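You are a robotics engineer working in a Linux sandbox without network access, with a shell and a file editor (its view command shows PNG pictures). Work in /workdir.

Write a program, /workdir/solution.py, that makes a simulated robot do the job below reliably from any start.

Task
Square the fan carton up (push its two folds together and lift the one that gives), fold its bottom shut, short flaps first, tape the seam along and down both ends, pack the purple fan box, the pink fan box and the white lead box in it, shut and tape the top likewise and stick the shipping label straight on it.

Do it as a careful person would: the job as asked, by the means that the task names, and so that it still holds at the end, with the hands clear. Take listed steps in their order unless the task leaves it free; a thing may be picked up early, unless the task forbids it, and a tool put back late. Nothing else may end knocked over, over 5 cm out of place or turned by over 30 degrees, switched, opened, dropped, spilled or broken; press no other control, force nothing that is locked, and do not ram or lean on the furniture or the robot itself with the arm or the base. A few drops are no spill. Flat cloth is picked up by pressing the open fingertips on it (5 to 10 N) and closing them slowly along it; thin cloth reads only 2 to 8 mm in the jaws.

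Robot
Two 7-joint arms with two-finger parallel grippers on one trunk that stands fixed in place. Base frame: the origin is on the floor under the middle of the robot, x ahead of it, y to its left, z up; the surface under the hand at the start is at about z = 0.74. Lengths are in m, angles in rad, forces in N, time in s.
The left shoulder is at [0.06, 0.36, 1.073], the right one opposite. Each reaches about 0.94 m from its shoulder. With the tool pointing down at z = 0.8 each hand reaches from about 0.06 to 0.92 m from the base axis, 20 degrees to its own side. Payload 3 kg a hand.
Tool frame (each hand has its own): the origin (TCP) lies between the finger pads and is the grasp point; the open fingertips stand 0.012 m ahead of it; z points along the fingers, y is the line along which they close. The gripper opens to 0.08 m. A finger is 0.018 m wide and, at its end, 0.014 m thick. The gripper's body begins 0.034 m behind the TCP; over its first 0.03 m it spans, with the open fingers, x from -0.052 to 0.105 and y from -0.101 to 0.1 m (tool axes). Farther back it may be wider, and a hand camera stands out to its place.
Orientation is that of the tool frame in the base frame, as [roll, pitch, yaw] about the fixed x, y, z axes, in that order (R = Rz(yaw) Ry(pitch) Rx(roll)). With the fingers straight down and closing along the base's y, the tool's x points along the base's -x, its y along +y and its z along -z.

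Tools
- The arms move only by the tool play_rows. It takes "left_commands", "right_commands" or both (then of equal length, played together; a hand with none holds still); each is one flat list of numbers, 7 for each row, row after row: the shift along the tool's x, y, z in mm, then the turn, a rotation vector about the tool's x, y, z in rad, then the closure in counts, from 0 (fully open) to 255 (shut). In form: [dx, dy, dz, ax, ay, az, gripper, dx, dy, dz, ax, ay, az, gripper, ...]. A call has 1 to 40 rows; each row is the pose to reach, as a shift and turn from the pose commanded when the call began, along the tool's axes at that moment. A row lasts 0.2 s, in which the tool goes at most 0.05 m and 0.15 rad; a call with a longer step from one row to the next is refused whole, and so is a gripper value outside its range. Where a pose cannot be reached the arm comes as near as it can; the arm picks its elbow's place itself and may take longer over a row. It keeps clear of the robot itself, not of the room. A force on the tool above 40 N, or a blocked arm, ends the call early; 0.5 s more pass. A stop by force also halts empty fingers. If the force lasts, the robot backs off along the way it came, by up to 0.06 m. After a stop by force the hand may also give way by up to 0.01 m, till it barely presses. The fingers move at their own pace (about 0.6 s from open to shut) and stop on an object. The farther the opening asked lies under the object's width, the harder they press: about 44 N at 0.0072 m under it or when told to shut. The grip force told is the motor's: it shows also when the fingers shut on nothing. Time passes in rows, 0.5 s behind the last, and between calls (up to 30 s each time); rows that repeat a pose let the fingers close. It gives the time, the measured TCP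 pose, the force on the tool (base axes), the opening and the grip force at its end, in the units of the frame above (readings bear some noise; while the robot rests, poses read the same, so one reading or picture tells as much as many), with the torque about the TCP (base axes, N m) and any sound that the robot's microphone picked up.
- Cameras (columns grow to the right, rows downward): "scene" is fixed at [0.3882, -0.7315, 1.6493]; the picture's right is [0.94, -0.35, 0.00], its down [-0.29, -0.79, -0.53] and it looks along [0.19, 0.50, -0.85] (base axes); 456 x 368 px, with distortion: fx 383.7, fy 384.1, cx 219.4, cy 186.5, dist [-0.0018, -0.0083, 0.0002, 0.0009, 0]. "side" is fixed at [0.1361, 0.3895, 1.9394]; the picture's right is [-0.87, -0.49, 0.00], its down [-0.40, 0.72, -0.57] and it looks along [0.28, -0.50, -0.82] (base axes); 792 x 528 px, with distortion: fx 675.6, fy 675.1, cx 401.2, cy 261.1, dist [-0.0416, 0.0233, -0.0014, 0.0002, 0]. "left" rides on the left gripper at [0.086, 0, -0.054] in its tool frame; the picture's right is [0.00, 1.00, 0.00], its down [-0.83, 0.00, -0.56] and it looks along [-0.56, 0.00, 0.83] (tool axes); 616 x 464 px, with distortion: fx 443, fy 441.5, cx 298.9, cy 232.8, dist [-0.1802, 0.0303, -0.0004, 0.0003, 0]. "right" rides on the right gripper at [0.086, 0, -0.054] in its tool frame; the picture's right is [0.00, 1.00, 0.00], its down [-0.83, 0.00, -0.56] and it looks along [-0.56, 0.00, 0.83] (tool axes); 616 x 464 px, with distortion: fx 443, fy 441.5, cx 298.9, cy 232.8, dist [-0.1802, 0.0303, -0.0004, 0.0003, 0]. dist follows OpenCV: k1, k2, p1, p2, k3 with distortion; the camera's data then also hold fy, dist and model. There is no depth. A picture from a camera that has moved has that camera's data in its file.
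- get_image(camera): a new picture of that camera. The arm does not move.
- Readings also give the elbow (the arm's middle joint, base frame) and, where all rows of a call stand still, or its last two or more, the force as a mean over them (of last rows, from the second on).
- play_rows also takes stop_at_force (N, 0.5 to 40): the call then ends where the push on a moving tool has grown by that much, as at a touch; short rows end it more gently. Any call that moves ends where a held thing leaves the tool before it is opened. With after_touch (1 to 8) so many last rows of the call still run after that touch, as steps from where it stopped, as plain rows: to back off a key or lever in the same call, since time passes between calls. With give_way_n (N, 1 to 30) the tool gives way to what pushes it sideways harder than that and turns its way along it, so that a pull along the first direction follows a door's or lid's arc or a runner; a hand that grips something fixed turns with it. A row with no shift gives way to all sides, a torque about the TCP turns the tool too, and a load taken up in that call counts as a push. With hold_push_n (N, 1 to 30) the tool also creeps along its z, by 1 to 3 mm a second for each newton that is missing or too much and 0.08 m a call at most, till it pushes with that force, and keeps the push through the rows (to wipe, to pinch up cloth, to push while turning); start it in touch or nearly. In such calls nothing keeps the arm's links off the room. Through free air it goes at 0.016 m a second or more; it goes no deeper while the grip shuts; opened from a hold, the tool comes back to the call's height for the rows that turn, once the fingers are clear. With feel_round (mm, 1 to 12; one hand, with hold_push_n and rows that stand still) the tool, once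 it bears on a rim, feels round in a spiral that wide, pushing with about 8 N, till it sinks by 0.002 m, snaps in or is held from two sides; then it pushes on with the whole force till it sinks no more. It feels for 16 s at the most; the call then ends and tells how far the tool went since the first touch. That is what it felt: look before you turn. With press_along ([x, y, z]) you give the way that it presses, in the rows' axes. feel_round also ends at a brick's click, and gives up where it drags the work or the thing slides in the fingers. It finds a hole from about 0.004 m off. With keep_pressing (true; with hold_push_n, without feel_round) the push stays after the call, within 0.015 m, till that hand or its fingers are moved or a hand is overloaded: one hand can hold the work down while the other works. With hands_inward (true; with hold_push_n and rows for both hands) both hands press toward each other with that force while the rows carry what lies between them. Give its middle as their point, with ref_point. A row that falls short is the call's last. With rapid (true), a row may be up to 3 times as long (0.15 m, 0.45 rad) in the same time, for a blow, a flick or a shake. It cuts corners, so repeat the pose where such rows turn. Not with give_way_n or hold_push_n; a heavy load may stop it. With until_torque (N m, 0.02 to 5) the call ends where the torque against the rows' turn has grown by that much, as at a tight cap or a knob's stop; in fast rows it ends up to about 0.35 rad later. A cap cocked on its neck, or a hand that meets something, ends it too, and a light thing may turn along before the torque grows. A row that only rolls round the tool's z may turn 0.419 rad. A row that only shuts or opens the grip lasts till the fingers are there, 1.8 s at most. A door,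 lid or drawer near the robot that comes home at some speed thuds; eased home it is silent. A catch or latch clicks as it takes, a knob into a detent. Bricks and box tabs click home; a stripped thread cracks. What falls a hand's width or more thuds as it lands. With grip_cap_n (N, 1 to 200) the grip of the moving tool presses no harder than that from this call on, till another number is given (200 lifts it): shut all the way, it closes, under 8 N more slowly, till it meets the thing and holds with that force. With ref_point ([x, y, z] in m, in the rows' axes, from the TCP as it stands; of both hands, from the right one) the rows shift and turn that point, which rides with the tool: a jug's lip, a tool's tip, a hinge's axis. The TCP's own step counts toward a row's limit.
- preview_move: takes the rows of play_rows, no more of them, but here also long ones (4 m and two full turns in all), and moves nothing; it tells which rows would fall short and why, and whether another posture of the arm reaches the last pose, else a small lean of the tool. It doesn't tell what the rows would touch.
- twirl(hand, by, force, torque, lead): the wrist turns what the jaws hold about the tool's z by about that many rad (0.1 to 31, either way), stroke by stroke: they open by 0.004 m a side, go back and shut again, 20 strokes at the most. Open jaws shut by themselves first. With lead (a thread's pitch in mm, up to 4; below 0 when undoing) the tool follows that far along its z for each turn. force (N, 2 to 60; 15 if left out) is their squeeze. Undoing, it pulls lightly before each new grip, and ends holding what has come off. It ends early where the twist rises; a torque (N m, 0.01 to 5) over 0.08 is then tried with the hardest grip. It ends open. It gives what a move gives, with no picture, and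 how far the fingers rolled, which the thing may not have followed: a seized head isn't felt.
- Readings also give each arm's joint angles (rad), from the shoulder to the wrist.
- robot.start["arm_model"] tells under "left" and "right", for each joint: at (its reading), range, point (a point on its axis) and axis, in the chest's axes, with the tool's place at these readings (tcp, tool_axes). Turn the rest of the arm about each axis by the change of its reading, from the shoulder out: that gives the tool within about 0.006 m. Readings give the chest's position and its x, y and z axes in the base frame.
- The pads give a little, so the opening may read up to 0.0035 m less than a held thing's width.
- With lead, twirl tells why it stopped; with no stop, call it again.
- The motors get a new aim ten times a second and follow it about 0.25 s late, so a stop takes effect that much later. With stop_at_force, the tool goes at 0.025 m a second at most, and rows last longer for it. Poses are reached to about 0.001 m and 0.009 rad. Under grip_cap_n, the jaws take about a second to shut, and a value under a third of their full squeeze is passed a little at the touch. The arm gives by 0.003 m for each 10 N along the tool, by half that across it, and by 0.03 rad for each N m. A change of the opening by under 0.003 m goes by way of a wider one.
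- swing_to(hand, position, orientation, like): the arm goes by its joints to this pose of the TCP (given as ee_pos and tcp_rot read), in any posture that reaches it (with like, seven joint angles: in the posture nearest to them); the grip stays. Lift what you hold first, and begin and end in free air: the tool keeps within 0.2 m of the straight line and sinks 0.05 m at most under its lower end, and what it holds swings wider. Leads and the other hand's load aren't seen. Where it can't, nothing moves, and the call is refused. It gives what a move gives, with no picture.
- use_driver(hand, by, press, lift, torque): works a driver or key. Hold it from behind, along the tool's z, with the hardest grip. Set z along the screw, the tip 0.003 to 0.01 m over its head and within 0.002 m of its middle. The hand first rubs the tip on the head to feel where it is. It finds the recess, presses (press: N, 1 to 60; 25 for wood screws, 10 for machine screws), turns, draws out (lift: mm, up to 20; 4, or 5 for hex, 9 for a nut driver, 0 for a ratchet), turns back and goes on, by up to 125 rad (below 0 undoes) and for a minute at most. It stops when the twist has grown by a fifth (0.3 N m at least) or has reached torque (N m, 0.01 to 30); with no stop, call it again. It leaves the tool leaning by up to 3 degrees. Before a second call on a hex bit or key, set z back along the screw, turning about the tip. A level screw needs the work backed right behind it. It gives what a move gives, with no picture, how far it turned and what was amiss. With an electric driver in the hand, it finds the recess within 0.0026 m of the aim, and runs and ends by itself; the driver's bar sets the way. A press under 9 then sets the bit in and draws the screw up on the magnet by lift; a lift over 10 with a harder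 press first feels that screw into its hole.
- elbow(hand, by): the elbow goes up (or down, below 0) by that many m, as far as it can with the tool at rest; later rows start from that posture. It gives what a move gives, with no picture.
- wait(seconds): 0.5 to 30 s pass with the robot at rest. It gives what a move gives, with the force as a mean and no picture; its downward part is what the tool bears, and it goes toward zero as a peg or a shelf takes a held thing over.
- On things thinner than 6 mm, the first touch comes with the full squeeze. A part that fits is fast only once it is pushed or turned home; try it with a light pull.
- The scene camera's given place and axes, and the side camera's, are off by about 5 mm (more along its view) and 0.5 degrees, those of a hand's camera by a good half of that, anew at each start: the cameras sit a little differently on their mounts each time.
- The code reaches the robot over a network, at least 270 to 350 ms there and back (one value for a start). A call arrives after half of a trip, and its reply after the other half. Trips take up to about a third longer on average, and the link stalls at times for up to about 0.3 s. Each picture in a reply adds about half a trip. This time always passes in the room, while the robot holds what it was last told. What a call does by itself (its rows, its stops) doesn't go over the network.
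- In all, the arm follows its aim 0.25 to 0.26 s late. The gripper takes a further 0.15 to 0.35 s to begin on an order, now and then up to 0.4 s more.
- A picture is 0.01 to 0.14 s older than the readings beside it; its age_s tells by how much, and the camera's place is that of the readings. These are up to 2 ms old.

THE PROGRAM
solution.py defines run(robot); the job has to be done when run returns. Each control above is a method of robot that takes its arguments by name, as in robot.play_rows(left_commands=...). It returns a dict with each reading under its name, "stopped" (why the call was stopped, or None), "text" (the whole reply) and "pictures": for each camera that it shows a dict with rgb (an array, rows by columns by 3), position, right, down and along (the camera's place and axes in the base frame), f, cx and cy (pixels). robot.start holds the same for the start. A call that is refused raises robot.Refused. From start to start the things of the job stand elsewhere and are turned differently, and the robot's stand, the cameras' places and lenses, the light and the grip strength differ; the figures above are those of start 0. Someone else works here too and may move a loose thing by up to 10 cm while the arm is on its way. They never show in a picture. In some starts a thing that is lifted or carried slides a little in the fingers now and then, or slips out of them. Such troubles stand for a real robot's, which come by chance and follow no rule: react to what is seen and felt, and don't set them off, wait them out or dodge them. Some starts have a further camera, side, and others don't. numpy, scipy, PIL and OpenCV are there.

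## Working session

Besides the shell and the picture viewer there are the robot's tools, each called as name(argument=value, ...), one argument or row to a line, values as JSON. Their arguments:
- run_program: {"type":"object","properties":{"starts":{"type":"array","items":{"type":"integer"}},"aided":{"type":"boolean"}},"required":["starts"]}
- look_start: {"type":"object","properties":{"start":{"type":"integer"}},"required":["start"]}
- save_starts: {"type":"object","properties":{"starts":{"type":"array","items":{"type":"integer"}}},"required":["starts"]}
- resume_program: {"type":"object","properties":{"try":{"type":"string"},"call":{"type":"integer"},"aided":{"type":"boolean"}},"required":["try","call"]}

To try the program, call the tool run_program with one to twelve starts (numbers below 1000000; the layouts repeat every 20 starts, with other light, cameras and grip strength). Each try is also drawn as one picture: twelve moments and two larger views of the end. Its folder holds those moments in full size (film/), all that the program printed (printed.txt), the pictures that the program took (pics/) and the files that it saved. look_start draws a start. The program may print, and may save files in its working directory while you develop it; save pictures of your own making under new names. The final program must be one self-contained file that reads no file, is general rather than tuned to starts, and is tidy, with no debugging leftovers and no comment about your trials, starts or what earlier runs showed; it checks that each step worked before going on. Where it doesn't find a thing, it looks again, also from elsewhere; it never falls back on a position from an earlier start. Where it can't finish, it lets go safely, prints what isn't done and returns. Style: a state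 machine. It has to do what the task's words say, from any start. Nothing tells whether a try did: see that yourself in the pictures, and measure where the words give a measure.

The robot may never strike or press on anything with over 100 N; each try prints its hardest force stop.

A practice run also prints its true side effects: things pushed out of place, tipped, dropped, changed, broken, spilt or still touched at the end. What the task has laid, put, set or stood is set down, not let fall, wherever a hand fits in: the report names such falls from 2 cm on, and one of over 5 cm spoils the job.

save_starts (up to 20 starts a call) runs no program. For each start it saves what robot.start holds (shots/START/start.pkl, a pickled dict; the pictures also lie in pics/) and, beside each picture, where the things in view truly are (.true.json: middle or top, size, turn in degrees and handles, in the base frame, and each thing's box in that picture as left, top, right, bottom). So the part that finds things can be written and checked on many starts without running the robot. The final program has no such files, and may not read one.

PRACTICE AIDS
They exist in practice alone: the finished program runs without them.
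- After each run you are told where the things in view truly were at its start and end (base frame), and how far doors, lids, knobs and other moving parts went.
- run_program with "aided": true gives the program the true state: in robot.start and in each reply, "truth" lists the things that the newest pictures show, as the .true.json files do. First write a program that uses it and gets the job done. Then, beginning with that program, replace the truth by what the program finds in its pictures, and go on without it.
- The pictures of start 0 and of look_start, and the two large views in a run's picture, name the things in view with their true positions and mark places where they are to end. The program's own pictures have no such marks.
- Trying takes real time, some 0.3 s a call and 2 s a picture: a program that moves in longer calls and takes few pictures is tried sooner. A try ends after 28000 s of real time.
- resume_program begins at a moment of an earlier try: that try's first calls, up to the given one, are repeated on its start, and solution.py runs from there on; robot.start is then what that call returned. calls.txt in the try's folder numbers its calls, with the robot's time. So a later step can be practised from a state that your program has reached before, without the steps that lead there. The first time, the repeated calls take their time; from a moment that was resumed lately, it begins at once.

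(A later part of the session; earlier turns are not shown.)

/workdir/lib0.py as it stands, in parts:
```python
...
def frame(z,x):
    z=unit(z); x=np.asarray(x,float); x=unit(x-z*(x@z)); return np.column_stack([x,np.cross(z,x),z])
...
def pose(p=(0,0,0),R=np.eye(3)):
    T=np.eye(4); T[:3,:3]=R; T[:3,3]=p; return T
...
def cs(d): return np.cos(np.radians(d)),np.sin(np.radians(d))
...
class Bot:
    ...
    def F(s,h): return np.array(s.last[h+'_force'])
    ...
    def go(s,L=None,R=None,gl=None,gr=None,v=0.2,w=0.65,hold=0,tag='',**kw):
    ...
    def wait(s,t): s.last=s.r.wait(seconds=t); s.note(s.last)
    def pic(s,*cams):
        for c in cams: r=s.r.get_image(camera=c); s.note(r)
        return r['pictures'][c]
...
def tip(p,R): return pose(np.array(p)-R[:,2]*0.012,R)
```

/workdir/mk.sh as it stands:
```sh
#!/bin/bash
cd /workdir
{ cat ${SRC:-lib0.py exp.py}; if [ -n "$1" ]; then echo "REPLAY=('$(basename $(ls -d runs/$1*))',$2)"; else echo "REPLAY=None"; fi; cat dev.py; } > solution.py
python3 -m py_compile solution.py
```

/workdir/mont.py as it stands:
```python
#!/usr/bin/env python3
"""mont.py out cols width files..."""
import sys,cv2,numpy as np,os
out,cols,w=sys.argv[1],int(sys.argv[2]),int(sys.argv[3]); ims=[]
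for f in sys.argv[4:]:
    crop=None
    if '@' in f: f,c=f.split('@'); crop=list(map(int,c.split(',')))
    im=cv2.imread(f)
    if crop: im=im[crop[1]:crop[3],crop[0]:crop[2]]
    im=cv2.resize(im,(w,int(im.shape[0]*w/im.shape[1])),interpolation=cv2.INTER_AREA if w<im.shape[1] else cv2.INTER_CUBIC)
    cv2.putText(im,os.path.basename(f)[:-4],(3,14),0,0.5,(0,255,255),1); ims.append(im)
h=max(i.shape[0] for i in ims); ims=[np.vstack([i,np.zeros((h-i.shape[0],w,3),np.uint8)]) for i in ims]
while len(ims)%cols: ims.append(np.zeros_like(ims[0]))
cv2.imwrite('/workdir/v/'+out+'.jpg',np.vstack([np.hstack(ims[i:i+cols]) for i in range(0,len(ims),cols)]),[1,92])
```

run_program(
  starts=[6],
  aided=true,
)

```text
start 6: the program ran to its end; ended at 76 s after 30 calls; force stops 0; side effects: pk carton left is still touched; pk carton left bottom is still touched; pk carton left top is still touched; picture: runs/013_start6/film.png
truly, at the start (base frame, m): fan carton middle [0.466, -0.114, 0.742], turned -80.0 degrees; purple fan box middle [0.504, 0.168, 0.778], turned -97.0 degrees; fan carton inside top [0.422, -0.122, 0.843], turned -80.0 degrees; pink fan box middle [0.569, 0.271, 0.778], turned 77.0 degrees; white lead box middle [0.448, 0.082, 0.76], turned -79.0 degrees; shipping label middle [0.679, 0.138, 0.815], turned -103.0 degrees; fan carton back top flap middle [0.601, -0.292, 0.753], turned to 0.0 degrees (shut 90.0, open 0.0); label feeder middle [0.704, 0.132, 0.777], turned -103.0 degrees; leaflet middle [0.853, -0.303, 0.873], turned -93.0 degrees; fan carton back wall middle [0.502, -0.31, 0.753], turned to 178.0 degrees (shut 90.0, open 0.0); fan carton front top flap middle [0.566, -0.096, 0.742], turned to 0.0 degrees (shut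 90.0, open 0.0); fan carton left top flap middle [0.558, -0.077, 0.749], turned to 0.0 degrees (shut 90.0, open 0.0); new impeller middle [0.523, 0.465, 0.752], turned -90.0 degrees; fan carton left wall middle [0.462, -0.094, 0.749], turned to 2.0 degrees (shut 90.0, open 0.0); red scrap tray middle [0.648, 0.425, 0.755], turned -90.0 degrees; fan carton back bottom flap middle [0.402, -0.328, 0.753], turned to 0.0 degrees (shut 90.0, open 0.0)
truly, at the end (base frame, m): fan carton middle [0.467, -0.114, 0.742], turned -80.0 degrees; purple fan box middle [0.504, 0.168, 0.778], turned -97.0 degrees; pink fan box middle [0.569, 0.271, 0.778], turned 77.0 degrees; white lead box middle [0.448, 0.082, 0.76], turned -79.0 degrees; shipping label middle [0.679, 0.138, 0.815], turned -103.0 degrees; fan carton back bottom flap middle [0.403, -0.329, 0.754], turned to -1.1 degrees (shut 90.0, open 0.0); fan carton left wall middle [0.463, -0.095, 0.749], turned to 2.0 degrees (shut 90.0, open 0.0); fan carton right bottom flap middle [0.41, -0.348, 0.745], turned to -0.0 degrees (shut 90.0, open 0.0); fan carton left top flap middle [0.559, -0.077, 0.749], turned to 0.0 degrees (shut 90.0, open 0.0); fan carton left bottom flap middle [0.367, -0.112, 0.749], turned to 0.0 degrees (shut 90.0, open 0.0); fan carton front top flap middle [0.567, -0.096, 0.742], turned to 0.0 degrees (shut 90.0, open 0.0); fan carton front bottom flap middle [0.367, -0.133, 0.742], turned to 0.1 degrees (shut 90.0, open 0.0); fan carton back wall middle [0.502, -0.311, 0.753], turned to 178.0 degrees (shut 90.0, open 0.0); fan carton back top flap middle [0.602, -0.293, 0.753], turned to 0.0 degrees (shut 90.0, open 0.0); red tape gun middle [0.556, -0.524, 0.769], turned -5.0 degrees; label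 feeder middle [0.704, 0.132, 0.777], turned -103.0 degrees
truly, parts that move: fan carton back top flap turns from 90 (shut) to 0 (open) degrees: 0 at the start, 0 to 0 on the way, 0 at the end; fan carton back wall turns from 90 (shut) to 0 (open) degrees: 178 at the start, 178 to 178 on the way, 178 at the end; fan carton front top flap turns from 90 (shut) to 0 (open) degrees: 0 at the start, 0 to 0 on the way, 0 at the end; fan carton left top flap turns from 90 (shut) to 0 (open) degrees: 0 at the start, 0 to 0 on the way, 0 at the end; fan carton left wall turns from 90 (shut) to 0 (open) degrees: 2 at the start, 2 to 2 on the way, 2 at the end; fan carton back bottom flap turns from 90 (shut) to 0 (open) degrees: 0 at the start, -1.2 to 0 on the way, -1.1 at the end; fan carton left bottom flap turns from 90 (shut) to 0 (open) degrees: 0 at the start, 0 to 0 on the way, 0 at the end; fan carton front bottom flap turns from 90 (shut) to 0 (open) degrees: 0 at the start, 0 to 0.1 on the way, 0.1 at the end
!! right hand out of reach, approached as far as the arm can: row 1 (row 1: joint 4, 5 at its end (1 is at the shoulder); short by 0.01 m and 0.0 rad)
#14 20#14       bbf=-1.2 lw=2 [([0.467, -0.114, 0.742], -80.0, 0)]
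#15    !! right hand out of reach, approached as far as the arm can: row 1 (row 1: joint 4, 5 at its end (1 is at the shoulder); short by 0.004 m and 0.0 rad)
#16 [52] 90 L [0.452, -0.025, 0.76] e5/0 F[-1.8, 2.0, 15.8] g79.7 R [0.38, -0.333, 0.818] e0/0 F[-0.4, -0.3, 1.2] g0.0
#16       bbf=-1.2 lw=2 [([0.467, -0.114, 0.742], -80.0, 0)]
#17 75#17       bbf=-1.2 lw=2 [([0.467, -0.114, 0.742], -80.0, 0)]
#18 60#18       bbf=-1.2 lw=2 [([0.467, -0.114, 0.742], -80.0, 0)]
#19    !! right hand out of reach, approached as far as the arm can: row 2 (row 2: joint 4, 5 at its end (1 is at the shoulder); short by 0.011 m and 0.0 rad)
#19 45#19       bbf=-1.2 lw=2 [([0.467, -0.114, 0.742], -80.0, 0)]
#20    !! right hand out of reach, approached as far as the arm can: row 1 (row 1: joint 4, 5 at its end (1 is at the shoulder); short by 0.009 m and 0.0 rad)
#20 30#20       bbf=-1.2 lw=2 [([0.467, -0.114, 0.742], -80.0, 0)]
#21    !! right hand out of reach, approached as far as the arm can: row 1 (row 1: joint 4, 5 at its end (1 is at the shoulder); short by 0.009 m and 0.0 rad)
#21 20#21       bbf=-1.2 lw=2 [([0.467, -0.114, 0.742], -80.0, 0)]
#22    !! right hand out of reach, approached as far as the arm can: row 1 (row 1: joint 4, 5 at its end (1 is at the shoulder); short by 0.007 m and 0.017 rad)
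#23 [63] 135 L [0.452, -0.025, 0.76] e5/0 F[-1.7, 2.1, 16.1] g79.7 R [0.382, -0.335, 0.819] e0/0 F[0.7, 0.2, -0.4] g0.0
#23       bbf=-1.2 lw=2 [([0.467, -0.114, 0.742], -80.0, 0)]
#24 120#24       bbf=-1.2 lw=2 [([0.467, -0.114, 0.742], -80.0, 0)]
#25 105#25       bbf=-1.2 lw=2 [([0.467, -0.114, 0.742], -80.0, 0)]
#26 90#26       bbf=-1.1 lw=2 [([0.467, -0.114, 0.742], -80.0, 0)]
#27 75#27       bbf=-1.1 lw=2 [([0.467, -0.114, 0.742], -80.0, 0)]
#28 60#28       bbf=-1.1 lw=2 [([0.467, -0.114, 0.742], -80.0, 0)]
#29    !! right hand out of reach, approached as far as the arm can: row 2 (row 2: joint 4, 5 at its end (1 is at the shoulder); short by 0.009 m and 0.0 rad)
#29 45#29       bbf=-1.1 lw=2 [([0.467, -0.114, 0.742], -80.0, 0)]
#30    !! right hand out of reach, approached as far as the arm can: row 1 (row 1: joint 4, 5 at its end (1 is at the shoulder); short by 0.011 m and 0.0 rad)
#30 30#30       bbf=-1.1 lw=2 [([0.467, -0.114, 0.742], -80.0, 0)]
```

```bash
cd /workdir/runs/013_start6; head -14 printed.txt | cut -c1-220; cd pics; ../../../mont.py a 1 640 $(ls *.png | tail -1)@200,0,700,330
```

```text
#3 [9] hold L [0.451, -0.025, 0.76] e5/0 F[-4.7, 4.0, 14.6] g79.7 R [0.332, -0.342, 0.759] e2/0 F[-0.1, -0.2, -0.3] g0.0
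#4 [11] edge L [0.451, -0.025, 0.76] e5/0 F[-4.4, 4.3, 15.0] g79.7 R [0.344, -0.339, 0.761] e1/0 F[-2.3, -0.7, -0.2] g0.0
#5       bbf=-1.2 lw=2 [([0.466, -0.114, 0.742], -80.0, 0)]
#6       bbf=-1.2 lw=2 [([0.466, -0.114, 0.742], -80.0, 0)]
#7       bbf=-1.2 lw=2 [([0.467, -0.114, 0.742], -80.0, 0)]
#8       bbf=-1.2 lw=2 [([0.467, -0.114, 0.742], -80.0, 0)]
#9 [23] 90 L [0.452, -0.025, 0.76] e5/0 F[-2.1, 1.8, 16.2] g79.7 R [0.439, -0.322, 0.842] e0/0 F[0.1, 0.4, -0.2] g0.0
#9       bbf=-1.2 lw=2 [([0.467, -0.114, 0.742], -80.0, 0)]
#10 75#10       bbf=-1.2 lw=2 [([0.467, -0.114, 0.742], -80.0, 0)]
#11 60#11       bbf=-1.2 lw=2 [([0.467, -0.114, 0.742], -80.0, 0)]
#12    !! right hand out of reach, approached as far as the arm can: row 2 (row 2: joint 4, 5 at its end (1 is at the shoulder); short by 0.008 m and 0.0 rad)
#12 45#12       bbf=-1.2 lw=2 [([0.467, -0.114, 0.742], -80.0, 0)]
#13    !! right hand out of reach, approached as far as the arm can: row 1 (row 1: joint 4, 5 at its end (1 is at the shoulder); short by 0.011 m and 0.0 rad)
#13 30#13       bbf=-1.2 lw=2 [([0.467, -0.114, 0.742], -80.0, 0)]
```

View /workdir/v/a.jpg

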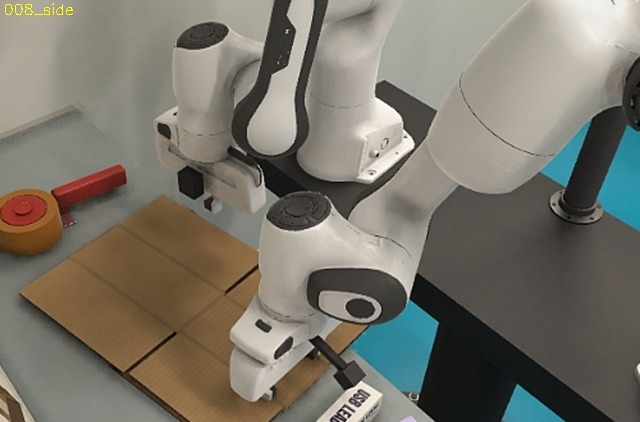

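```bash
cd /workdir; cat > exp.py <<'E'
def run(robot):
    b=Bot(robot); b.verbose=False
    u=np.array([*cs(-80),0]); c=np.array([0.466,-0.114,0.74]); w=np.cross(Z,u)
    P=lambda a,h,d=0: c+a*u+h*Z+d*w
    RL=frame(-Z,u); RR=frame(-Z,-u)
    b.go(L=tip(P(-0.137,0.15),RL),R=tip(P(0.337,0.15),RR),gl=130,gr=130)
    b.go(L=tip(P(-0.137,0.004),RL),R=tip(P(0.337,0.005),RR),v=0.1,tag='low')
    def both(th,pre=0.0):
        f1=np.interp(th,[24,90,176],[0,39,88]); f2=th-f1
        ll=max(0,f2-24); lr=max(0,f1-20)
        up=np.interp(th,[24,60],[0,0.003])
        t=0.0035*cs(th/2)[1]
        L=pose(P(0.12-0.24*cs(f1)[0]-t+pre,0.004+0.24*cs(f1)[1]+up),frame(cs(ll)[1]*u-cs(ll)[0]*Z,u))@pose([-0.009,0,-0.012+np.interp(th,[24,60],[0,0.0])])
        R=pose(P(0.12+0.2*cs(f2)[0]+t-pre,-0.002+0.2*cs(f2)[1]+up),frame(-cs(lr)[1]*u-cs(lr)[0]*Z,-u))@pose([-0.009,0,-0.012])
        return L,R
    def run_(seq,**kw):
        LR=[both(*k) if isinstance(k,tuple) else both(k) for k in seq]
        b.go(L=[k[0] for k in LR],R=[k[1] for k in LR],**kw)
    def meas(tag):
        b.wait(2); fl,fr=b.F('left'),b.F('right'); th=b.truth['fan carton left wall']['now']; d=np.sqrt(.24**2+.2**2+2*.048*cs(th)[0])
        print(tag,'th',th,'HL %.1f HR %.1f zL %.1f zR %.1f tau %.2f'%(-fl@u,fr@u,fl[2],fr[2],(fr-fl)@u/2*.048*cs(th)[1]/d),b.truth['fan carton']['centre'],b.truth['fan carton']['tilt'])
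    meas('zero')
    run_([(2,.0115)],v=0.02,hold=2)
    run_([(4,.0115),(7,.010),(12,.005),(17,.003),(24,.002)],v=0.04); meas(24)
    th=24
    for nx in (45,70,90,120,150,170,150,130,110,90,70,50):
        run_(list(np.linspace(th,nx,6)[1:]),v=0.06); th=nx; meas(nx)
        if nx==170: b.pic('scene','side')
    b.pic('scene','side')
E
./mk.sh
```

```text
(no output)
```

run_program(
  starts=[6],
  aided=true,
)

```text
start 6: the program ran to its end; ended at 80 s after 34 calls; force stops 4, the hardest at 61 N; side effects: pk carton left is still touched; picture: runs/014_start6/film.png
truly, at the start (base frame, m): fan carton middle [0.466, -0.114, 0.742], turned -80.0 degrees; purple fan box middle [0.504, 0.168, 0.778], turned -97.0 degrees; fan carton inside top [0.422, -0.122, 0.843], turned -80.0 degrees; pink fan box middle [0.569, 0.271, 0.778], turned 77.0 degrees; white lead box middle [0.448, 0.082, 0.76], turned -79.0 degrees; shipping label middle [0.679, 0.138, 0.815], turned -103.0 degrees; fan carton back top flap middle [0.601, -0.292, 0.753], turned to 0.0 degrees (shut 90.0, open 0.0); label feeder middle [0.704, 0.132, 0.777], turned -103.0 degrees; leaflet middle [0.853, -0.303, 0.873], turned -93.0 degrees; fan carton back wall middle [0.502, -0.31, 0.753], turned to 178.0 degrees (shut 90.0, open 0.0); fan carton front top flap middle [0.566, -0.096, 0.742], turned to 0.0 degrees (shut 90.0, open 0.0); fan carton left top flap middle [0.558, -0.077, 0.749], turned to 0.0 degrees (shut 90.0, open 0.0); new impeller middle [0.523, 0.465, 0.752], turned -90.0 degrees; fan carton left wall middle [0.462, -0.094, 0.749], turned to 2.0 degrees (shut 90.0, open 0.0); red scrap tray middle [0.648, 0.425, 0.755], turned -90.0 degrees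; fan carton back bottom flap middle [0.402, -0.328, 0.753], turned to 0.0 degrees (shut 90.0, open 0.0)
truly, at the end (base frame, m): fan carton middle [0.465, -0.117, 0.774], turned -80.0 degrees; purple fan box middle [0.504, 0.168, 0.778], turned -97.0 degrees; fan carton inside top [0.426, -0.152, 0.872], turned -80.0 degrees; pink fan box middle [0.569, 0.271, 0.778], turned 77.0 degrees; white lead box middle [0.448, 0.082, 0.76], turned -79.0 degrees; shipping label middle [0.679, 0.138, 0.815], turned -103.0 degrees; fan carton back wall middle [0.499, -0.302, 0.849], turned to 143.4 degrees (shut 90.0, open 0.0); fan carton left wall middle [0.461, -0.095, 0.846], turned to 36.6 degrees (shut 90.0, open 0.0); fan carton right wall middle [0.503, -0.324, 0.778], turned to 36.6 degrees (shut 90.0, open 0.0); fan carton left top flap middle [0.557, -0.078, 0.846], turned to 0.0 degrees (shut 90.0, open 0.0); fan carton back top flap middle [0.598, -0.284, 0.849], turned to 0.0 degrees (shut 90.0, open 0.0); fan carton back bottom flap middle [0.399, -0.32, 0.849], turned to 0.0 degrees (shut 90.0, open 0.0); fan carton left bottom flap middle [0.365, -0.113, 0.846], turned to 0.0 degrees (shut 90.0, open 0.0); fan carton right top flap middle [0.598, -0.306, 0.778], turned to 0.0 degrees (shut 90.0, open 0.0); fan carton right bottom flap middle [0.407, -0.341, 0.778], turned to -0.0 degrees (shut 90.0, open 0.0); red tape gun middle [0.556, -0.524, 0.769], turned -5.0 degrees
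truly, parts that move: fan carton back top flap turns from 90 (shut) to 0 (open) degrees: 0 at the start, 0 to 0 on the way, 0 at the end; fan carton back wall turns from 90 (shut) to 0 (open) degrees: 178 at the start, 45 to 178 on the way, 143.4 at the end; fan carton front top flap turns from 90 (shut) to 0 (open) degrees: 0 at the start, 0 to 0 on the way, 0 at the end; fan carton left top flap turns from 90 (shut) to 0 (open) degrees: 0 at the start, 0 to 0 on the way, 0 at the end; fan carton left wall turns from 90 (shut) to 0 (open) degrees: 2 at the start, 2 to 135 on the way, 36.6 at the end; fan carton back bottom flap turns from 90 (shut) to 0 (open) degrees: 0 at the start, 0 to 0 on the way, 0 at the end; fan carton left bottom flap turns from 90 (shut) to 0 (open) degrees: 0 at the start, 0 to 0 on the way, 0 at the end; fan carton front bottom flap turns from 90 (shut) to 0 (open) degrees: 0 at the start, 0 to 0 on the way, 0 at the end
#3 zero th 2.0 HL -0.4 HR -0.5 zL -0.4 zR -0.5 tau -0.00 [0.466, -0.114, 0.742] 0
#6 24 th 23.7 HL 4.8 HR 5.6 zL 1.1 zR -0.6 tau 0.23 [0.467, -0.113, 0.742] 0
#8 45 th 42.5 HL 2.0 HR 1.3 zL -1.4 zR -0.2 tau 0.13 [0.466, -0.114, 0.771] 11
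#10 70 th 69.0 HL 1.9 HR 0.9 zL -0.4 zR -0.5 tau 0.18 [0.468, -0.124, 0.8] 28
#12 90 th 88.1 HL 1.0 HR 2.0 zL -1.1 zR -0.5 tau 0.23 [0.47, -0.136, 0.821] 39
#14 120 th 118.6 HL 1.2 HR 0.8 zL -1.1 zR -0.6 tau 0.18 [0.474, -0.161, 0.844] 57
#15    !! stopped in row 10 (right hand): the force on the tool passed its limit at 49 N (the readings are from after the stop); the commanded pose is now the measured one
#16 150 th 135.0 HL 3.6 HR 3.9 zL 0.2 zR -1.1 tau 0.74 [0.483, -0.177, 0.863] 70
#17    !! stopped in row 3 (right hand): the force on the tool passed its limit at 61 N (the readings are from after the stop); the commanded pose is now the measured one
#18 170 th 135.0 HL 4.9 HR 4.5 zL -0.2 zR -2.2 tau 0.92 [0.484, -0.177, 0.866] 71
#21    !! stopped in row 3 (left hand): the force on the tool passed its limit at 61 N (the readings are from after the stop); the commanded pose is now the measured one
#22 150 th 135.0 HL 6.0 HR 6.0 zL 1.4 zR -2.8 tau 1.18 [0.486, -0.178, 0.869] 72
#23    !! stopped in row 4 (right hand): the force on the tool passed its limit at 41 N (the readings are from after the stop); the commanded pose is now the measured one
#24 130 th 135.0 HL 6.8 HR 6.1 zL 0.3 zR -3.3 tau 1.27 [0.483, -0.175, 0.863] 70
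#26 110 th 109.5 HL 0.8 HR 0.7 zL -1.7 zR -0.2 tau 0.13 [0.471, -0.152, 0.835] 52
#28 90 th 40.0 HL 1.0 HR -0.8 zL 0.8 zR 0.1 tau 0.01 [0.468, -0.137, 0.819] 40
#30 70 th 37.7 HL -0.3 HR -0.1 zL 0.5 zR 0.5 tau -0.01 [0.466, -0.124, 0.797] 28
#32 50 th 36.6 HL 0.5 HR -0.6 zL 0.4 zR 0.7 tau -0.01 [0.465, -0.117, 0.774] 16
```

```bash
cd /workdir; ls; cat lib0.py; cat dev.py; cat mk.sh
```

```text
__pycache__
dev.py
exp.py
exp_sq.py
lib0.py
mk.sh
mont.py
pics
runs
shots
solution.py
start0
v
import numpy as np, cv2, time, pickle
from scipy.spatial.transform import Rotation as Rot
np.set_printoptions(precision=4, suppress=True, linewidth=160)
X,Y,Z=np.eye(3)
def unit(v):
    v=np.asarray(v,float); return v/np.linalg.norm(v)
def frame(z,x):
    z=unit(z); x=np.asarray(x,float); x=unit(x-z*(x@z)); return np.column_stack([x,np.cross(z,x),z])
def rot(axis,deg): return Rot.from_rotvec(unit(axis)*np.radians(deg)).as_matrix()
def pose(p=(0,0,0),R=np.eye(3)):
    T=np.eye(4); T[:3,:3]=R; T[:3,3]=p; return T
def shifted(T,d):
    T=T.copy(); T[:3,3]+=d; return T
def turned(T,axis,deg,about):
    R=rot(axis,deg); about=np.asarray(about,float); return pose(about-R@about,R)@T
inv=np.linalg.inv
def cs(d): return np.cos(np.radians(d)),np.sin(np.radians(d))
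def delta(A,B): return A[:3,:3].T@(B[:3,3]-A[:3,3]),Rot.from_matrix(A[:3,:3].T@B[:3,:3]).as_rotvec()
def between(A,B,s):
    d,a=delta(A,B); return A@pose(d*s,Rot.from_rotvec(a*s).as_matrix())
DOWN=frame([0,0,-1],[-1,0,0])
CAM_P=np.array([0.086,0,-0.054]); CAM_ALONG=unit([-0.56,0,0.83])
def counts(gap): return int(round(np.clip(255*(1-gap/0.08),0,255)))
class Bot:
    def __init__(s,robot,g=None):
        s.r=robot; s.last=robot.start; s.T={}; s.truth={}
        s.g={h:(255 if s.last[h+'_grasp_force']>3 else counts(s.last[h+'_finger_gap'])) for h in ('left','right')}
        for h in s.g: s.sync(h)
        s.note(robot.start); s.verbose=True
    def note(s,r):
        for t in r.get('truth',[]): s.truth[t['name']]=t
    def meas(s,h): return pose(s.last[h+'_ee_pos'],Rot.from_euler('xyz',s.last[h+'_tcp_rot']).as_matrix())
    def F(s,h): return np.array(s.last[h+'_force'])
    def sync(s,h):
        T=s.meas(h); f=T[:3,:3].T@s.F(h)
        if np.linalg.norm(f)>2.5: T=T@pose(-f*np.array([.0004,.0004,.0003]))
        s.T[h]=T
    def go(s,L=None,R=None,gl=None,gr=None,v=0.2,w=0.65,hold=0,tag='',**kw):
        paths={h:([P] if isinstance(P,np.ndarray) else list(P)) for h,P in (('left',L),('right',R)) if P is not None}
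        for h,g in (('left',gl),('right',gr)):
            if g is not None:
                s.g[h]=g; paths.setdefault(h,[s.T[h]])
        m=max(len(P) for P in paths.values())
        rows={h:[] for h in paths}; prev={h:s.T[h] for h in paths}
        for k in range(m):
            nxt={h:P[min(k,len(P)-1)] for h,P in paths.items()}; n=1
            for h in paths:
                d,a=delta(prev[h],nxt[h]); n=max(n,int(np.ceil(np.linalg.norm(d)/(v*.2)-1e-6)),int(np.ceil(np.linalg.norm(a)/(w*.2)-1e-6)))
            for h in paths: rows[h]+=[between(prev[h],nxt[h],i/n) for i in range(1,n+1)]
            prev=nxt
        for h in paths: rows[h]+=[prev[h]]*hold
        N=len(rows[h])
        for i in range(0,N,40):
            args={}
            for h in paths:
                flat=[]
                for T in rows[h][i:i+40]:
                    d,a=delta(s.T[h],T); flat+=[*(d*1000),*a,s.g[h]]
                args[h+'_commands']=[float(x) for x in flat]
            s.last=s.r.play_rows(**args,**kw); s.note(s.last)
            for h in paths: s.T[h]=rows[h][i:i+40][-1]
            extra=[l for l in s.last['text'].split('\n') if not l.startswith(('t:','left_','right_','chest','left joints','right joints','stops so far','head'))]
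            if extra: print('   !!',' | '.join(extra))
            if s.last['stopped']:
                if 'is now the measured one' in s.last['text']:
                    for h in s.T: s.T[h]=s.meas(h)
                else:
                    for h in paths: s.sync(h)
                break
        if s.verbose: s.report(tag,paths)
        for h in paths:
            d,a=delta(s.T[h],s.meas(h))
            if np.linalg.norm(d)>0.008+0.0005*np.linalg.norm(s.F(h)) or np.linalg.norm(a)>0.08 or 'hold_push_n' in kw: s.sync(h)
        return s.last['stopped']
    def report(s,tag,hands=('left','right')):
        o=f"[{s.last['t']:.0f}] {tag}"
        for h in hands:
            d,a=delta(s.T[h],s.meas(h))
            o+=f" {h[0].upper()} {s.meas(h)[:3,3].round(3).tolist()} e{np.linalg.norm(d)*1000:.0f}/{np.degrees(np.linalg.norm(a)):.0f} F{s.last[h+'_force']} g{s.last[h+'_finger_gap']*1000:.1f}"
        print(o)
    def wait(s,t): s.last=s.r.wait(seconds=t); s.note(s.last)
    def pic(s,*cams):
        for c in cams: r=s.r.get_image(camera=c); s.note(r)
        return r['pictures'][c]
    def angles(s):
        print('     ',' '.join(''.join(w[0] for w in n.split()[2:])+'=%g'%t['now'] for n,t in sorted(s.truth.items()) if abs(t.get('now',0))>0.5 and 'back wall' not in n and 'right wall' not in n), [ (t['centre'],t['yaw'],t['tilt']) for n,t in s.truth.items() if n=='fan carton'])
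    def look(s,h,target,dist,az,el):
        a=np.array([cs(az)[0]*cs(el)[0],cs(az)[1]*cs(el)[0],-cs(el)[1]])
        R=rot([0,0,1],az)@rot([0,1,0],el-56)@DOWN
        s.go(**{h[0].upper():pose(np.array(target)-a*dist-R@CAM_P,R)})
        return s.pic(h)
def project(pic,P):
    P=np.atleast_2d(P)-pic['position']; x,y,z=P@pic['right'],P@pic['down'],P@pic['along']
    x,y=x/z,y/z; k1,k2,p1,p2,k3=pic['dist']; r2=x*x+y*y; k=1+r2*(k1+r2*(k2+r2*k3))
    return np.column_stack([(x*k+2*p1*x*y+p2*(r2+2*x*x))*pic['f']+pic['cx'],(y*k+p1*(r2+2*y*y)+2*p2*x*y)*pic['fy']+pic['cy']])
def rays(pic,uv):
    K=np.array([[pic['f'],0,pic['cx']],[0,pic['fy'],pic['cy']],[0,0,1]])
    xy=cv2.undistortPointsIter(np.asarray(uv,float).reshape(-1,1,2),K,np.asarray(pic['dist'],float),None,None,(3,30,1e-6)).reshape(-1,2)
    return xy[:,:1]*pic['right']+xy[:,1:]*pic['down']+pic['along']
def on_plane(pic,uv,z):
    d=rays(pic,uv); return pic['position']+d*((z-pic['position'][2])/d[:,2])[:,None]
def ortho(pic,o,a,b,wa,wb,res,grid=0.02):
    "picture rectified on the plane o + s a + t b"
    s=np.arange(wa[0],wa[1],res); t=np.arange(wb[0],wb[1],res); S,T=np.meshgrid(s,t)
    uv=project(pic,o+S.reshape(-1,1)*a+T.reshape(-1,1)*b).astype(np.float32).reshape(*S.shape,2)
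    im=cv2.remap(np.ascontiguousarray(pic['rgb'][...,::-1]),uv[...,0],uv[...,1],cv2.INTER_CUBIC)
    if grid:
        ov=im.copy()
        for v in np.arange(np.ceil(wa[0]/grid),wa[1]/grid)*grid:
            i=int((v-wa[0])/res); cv2.line(ov,(i,0),(i,9999),(0,255,255) if abs(v)>1e-6 else (0,0,255),1); cv2.putText(im,'%d'%round(v*1000),(i+2,12),0,0.35,(255,0,0),1)
        for v in np.arange(np.ceil(wb[0]/grid),wb[1]/grid)*grid:
            i=int((v-wb[0])/res); cv2.line(ov,(0,i),(9999,i),(0,255,255) if abs(v)>1e-6 else (0,0,255),1); cv2.putText(im,'%d'%round(v*1000),(2,i-2),0,0.35,(255,0,0),1)
        im=cv2.addWeighted(im,0.75,ov,0.25,0)
    return im
def loadpic(f):
    import json
    p={k:(np.array(v) if isinstance(v,list) else v) for k,v in json.load(open(f[:-4]+'.json')).items()}; p['rgb']=cv2.imread(f)[...,::-1].copy(); return p
def tip(p,R): return pose(np.array(p)-R[:,2]*0.012,R)

_run=run
def run(robot):
    import pickle, zlib, builtins, traceback
    class Proxy:
        def __init__(s):
            s.Refused=robot.Refused; s.old=[]; s.f=open('log.pkl','wb'); s.n=0
            if REPLAY:
                with open('/workdir/runs/%s/log.pkl'%REPLAY[0],'rb') as f:
                    for i in range(REPLAY[1]+1): s.old.append(pickle.load(f))
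                s.start=s.unpack(s.old[0][2])
            else: s.start=robot.start
            s.keep('start',{},s.start)
        def unpack(s,b): return pickle.loads(b)
        def keep(s,name,kw,r): pickle.dump((name,kw,pickle.dumps(r)),s.f); s.f.flush()
        def __getattr__(s,name):
            def call(**kw):
                s.n+=1
                if s.n<len(s.old):
                    nm,k,r=s.old[s.n]; r=s.unpack(r)
                    if nm!=name: raise SystemExit('replay diverged at %d: %s was %s'%(s.n,name,nm))
                    for a in kw:
                        if a.endswith('commands') and (a not in k or len(k[a])!=len(kw[a]) or np.abs(np.array(k[a])-kw[a]).max()>0.05): _print('replay differs at',s.n)
                else:
                    try: r=getattr(robot,name)(**kw)
                    except robot.Refused as e: r=str(e)
                s.keep(name,kw,r)
                if isinstance(r,str): raise robot.Refused(r)
                return r
            return call
    _print=builtins.print
    px=Proxy()
    def quiet(*a,**k):
        if px.n>=len(px.old): _print('#%d'%px.n,*a,**k)
    globals()['print']=quiet
    _run(px)
#!/bin/bash
cd /workdir
{ cat ${SRC:-lib0.py exp.py}; if [ -n "$1" ]; then echo "REPLAY=('$(basename $(ls -d runs/$1*))',$2)"; else echo "REPLAY=None"; fi; cat dev.py; } > solution.py
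python3 -m py_compile solution.py
```

```bash
cd /workdir; cat exp.py; cat mont.py; ls runs; cat shots/6/pics/*scene*.true.json | head -c 5000
```

```text
def run(robot):
    b=Bot(robot); b.verbose=False
    u=np.array([*cs(-80),0]); c=np.array([0.466,-0.114,0.74]); w=np.cross(Z,u)
    P=lambda a,h,d=0: c+a*u+h*Z+d*w
    RL=frame(-Z,u); RR=frame(-Z,-u)
    b.go(L=tip(P(-0.137,0.15),RL),R=tip(P(0.337,0.15),RR),gl=130,gr=130)
    b.go(L=tip(P(-0.137,0.004),RL),R=tip(P(0.337,0.005),RR),v=0.1,tag='low')
    def both(th,pre=0.0):
        f1=np.interp(th,[24,90,176],[0,39,88]); f2=th-f1
        ll=max(0,f2-24); lr=max(0,f1-20)
        up=np.interp(th,[24,60],[0,0.003])
        t=0.0035*cs(th/2)[1]
        L=pose(P(0.12-0.24*cs(f1)[0]-t+pre,0.004+0.24*cs(f1)[1]+up),frame(cs(ll)[1]*u-cs(ll)[0]*Z,u))@pose([-0.009,0,-0.012+np.interp(th,[24,60],[0,0.0])])
        R=pose(P(0.12+0.2*cs(f2)[0]+t-pre,-0.002+0.2*cs(f2)[1]+up),frame(-cs(lr)[1]*u-cs(lr)[0]*Z,-u))@pose([-0.009,0,-0.012])
        return L,R
    def run_(seq,**kw):
        LR=[both(*k) if isinstance(k,tuple) else both(k) for k in seq]
        b.go(L=[k[0] for k in LR],R=[k[1] for k in LR],**kw)
    def meas(tag):
        b.wait(2); fl,fr=b.F('left'),b.F('right'); th=b.truth['fan carton left wall']['now']; d=np.sqrt(.24**2+.2**2+2*.048*cs(th)[0])
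        print(tag,'th',th,'HL %.1f HR %.1f zL %.1f zR %.1f tau %.2f'%(-fl@u,fr@u,fl[2],fr[2],(fr-fl)@u/2*.048*cs(th)[1]/d),b.truth['fan carton']['centre'],b.truth['fan carton']['tilt'])
    meas('zero')
    run_([(2,.0115)],v=0.02,hold=2)
    run_([(4,.0115),(7,.010),(12,.005),(17,.003),(24,.002)],v=0.04); meas(24)
    th=24
    for nx in (45,70,90,120,150,170,150,130,110,90,70,50):
        run_(list(np.linspace(th,nx,6)[1:]),v=0.06); th=nx; meas(nx)
        if nx==170: b.pic('scene','side')
    b.pic('scene','side')
#!/usr/bin/env python3
"""mont.py out cols width files..."""
import sys,cv2,numpy as np,os
out,cols,w=sys.argv[1],int(sys.argv[2]),int(sys.argv[3]); ims=[]
for f in sys.argv[4:]:
    crop=None
    if '@' in f: f,c=f.split('@'); crop=list(map(int,c.split(',')))
    im=cv2.imread(f)
    if crop: im=im[crop[1]:crop[3],crop[0]:crop[2]]
    im=cv2.resize(im,(w,int(im.shape[0]*w/im.shape[1])),interpolation=cv2.INTER_AREA if w<im.shape[1] else cv2.INTER_CUBIC)
    cv2.putText(im,os.path.basename(f)[:-4],(3,14),0,0.5,(0,255,255),1); ims.append(im)
h=max(i.shape[0] for i in ims); ims=[np.vstack([i,np.zeros((h-i.shape[0],w,3),np.uint8)]) for i in ims]
while len(ims)%cols: ims.append(np.zeros_like(ims[0]))
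cv2.imwrite('/workdir/v/'+out+'.jpg',np.vstack([np.hstack(ims[i:i+cols]) for i in range(0,len(ims),cols)]),[1,92])
002_start0
003_start4
004_start6
005_start6
006_start6
007_start6
008_start6
009_start6
010_start6
011_start6
012_start6
013_start6
014_start6
{"time_s": 0.0, "things": [{"name": "fan carton", "centre": [0.466, -0.114, 0.742], "size": [0.24, 0.101, 0.004], "yaw": -80.0, "tilt": 0, "foot_top_z": [0.74, 0.743]}, {"name": "purple fan box", "centre": [0.504, 0.168, 0.778], "size": [0.054, 0.178, 0.076], "yaw": -97.0, "tilt": 0, "foot_top_z": [0.74, 0.816], "box": [157, 172, 184, 220]}, {"name": "fan carton inside", "top": [0.422, -0.122, 0.843], "size": [0.228, 0.188], "yaw": -80.0}, {"name": "pink fan box", "centre": [0.569, 0.271, 0.778], "size": [0.054, 0.178, 0.076], "yaw": 77.0, "tilt": 0, "foot_top_z": [0.74, 0.816], "box": [131, 161, 164, 206]}, {"name": "white lead box", "centre": [0.448, 0.082, 0.76], "size": [0.04, 0.1, 0.04], "yaw": -79.0, "tilt": 0, "foot_top_z": [0.74, 0.78], "box": [187, 195, 201, 224]}, {"name": "shipping label", "centre": [0.679, 0.138, 0.815], "size": [0.092, 0.114, 0.0], "yaw": -103.0, "tilt": 0, "foot_top_z": [0.814, 0.816], "box": [168, 148, 196, 168]}, {"name": "fan carton back top flap", "centre": [0.601, -0.292, 0.753], "handles": [[0.643, -0.285, 0.753]], "moves": "turns", "axis": [-0.18, 0.98, 0.0], "pivot": [0.551, -0.301, 0.753], "now": 0.0, "shut_open": [90.0, 0.0], "box": [253, 167, 313, 192]}, {"name": "label feeder", "centre": [0.704, 0.132, 0.777], "size": [0.12, 0.118, 0.075], "yaw": -103.0, "tilt": 0, "foot_top_z": [0.74, 0.815], "box": [167, 144, 201, 175]}, {"name": "leaflet", "centre": [0.853, -0.303, 0.873], "size": [0.42, 0.193, 0.265], "yaw": -93.0, "tilt": 0, "foot_top_z": [0.74, 1.005], "box": [232, 87,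 332, 157]}, {"name": "fan carton back wall", "centre": [0.502, -0.31, 0.753], "moves": "turns", "axis": [-0.98, -0.18, 0.0], "pivot": [0.523, -0.429, 0.751], "now": 178.0, "shut_open": [90.0, 0.0], "box": [259, 183, 326, 212]}, {"name": "fan carton front top flap", "centre": [0.566, -0.096, 0.742], "handles": [[0.607, -0.088, 0.742]], "moves": "turns", "axis": [0.18, -0.98, 0.0], "pivot": [0.516, -0.105, 0.742], "now": 0.0, "shut_open": [90.0, 0.0]}, {"name": "fan carton left top flap", "centre": [0.558, -0.077, 0.749], "handles": [[0.6, -0.069, 0.749]], "moves": "turns", "axis": [-0.18, 0.98, -0.03], "pivot": [0.508, -0.086, 0.749], "now": 0.0, "shut_open": [90.0, 0.0], "box": [208, 175, 258, 201]}, {"name": "new impeller", "centre": [0.523, 0.465, 0.752], "size": [0.04, 0.04, 0.024], "yaw": -90.0, "tilt": 0, "foot_top_z": [0.74, 0.764], "box": [94, 191, 107, 203]}, {"name": "fan carton left wall", "centre": [0.462, -0.094, 0.749], "moves": "turns", "axis": [-0.98, -0.18, 0.0], "pivot": [0.48, -0.192, 0.751], "now": 2.0, "shut_open": [90.0, 0.0], "box": [212, 193, 267, 222]}, {"name": "red scrap tray", "centre": [0.648, 0.425, 0.755], "size": [0.12, 0.1, 0.03], "yaw": -90.0, "tilt": 0, "foot_top_z": [0.74, 0.77], "box": [100, 163, 134, 184]}, {"name": "fan carton back bottom flap", "centre": [0.402, -0.328, 0.753], "handles": [[0.367, -0.374, 0.753]], "moves": "turns", "axis": [0.18, -0.98, 0.0], "pivot": [0.452, -0.319, 0.753], "now": 0.0, "shut_open": [90.0, 0.0], "box": [269, 202, 338, 236]}]}
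```

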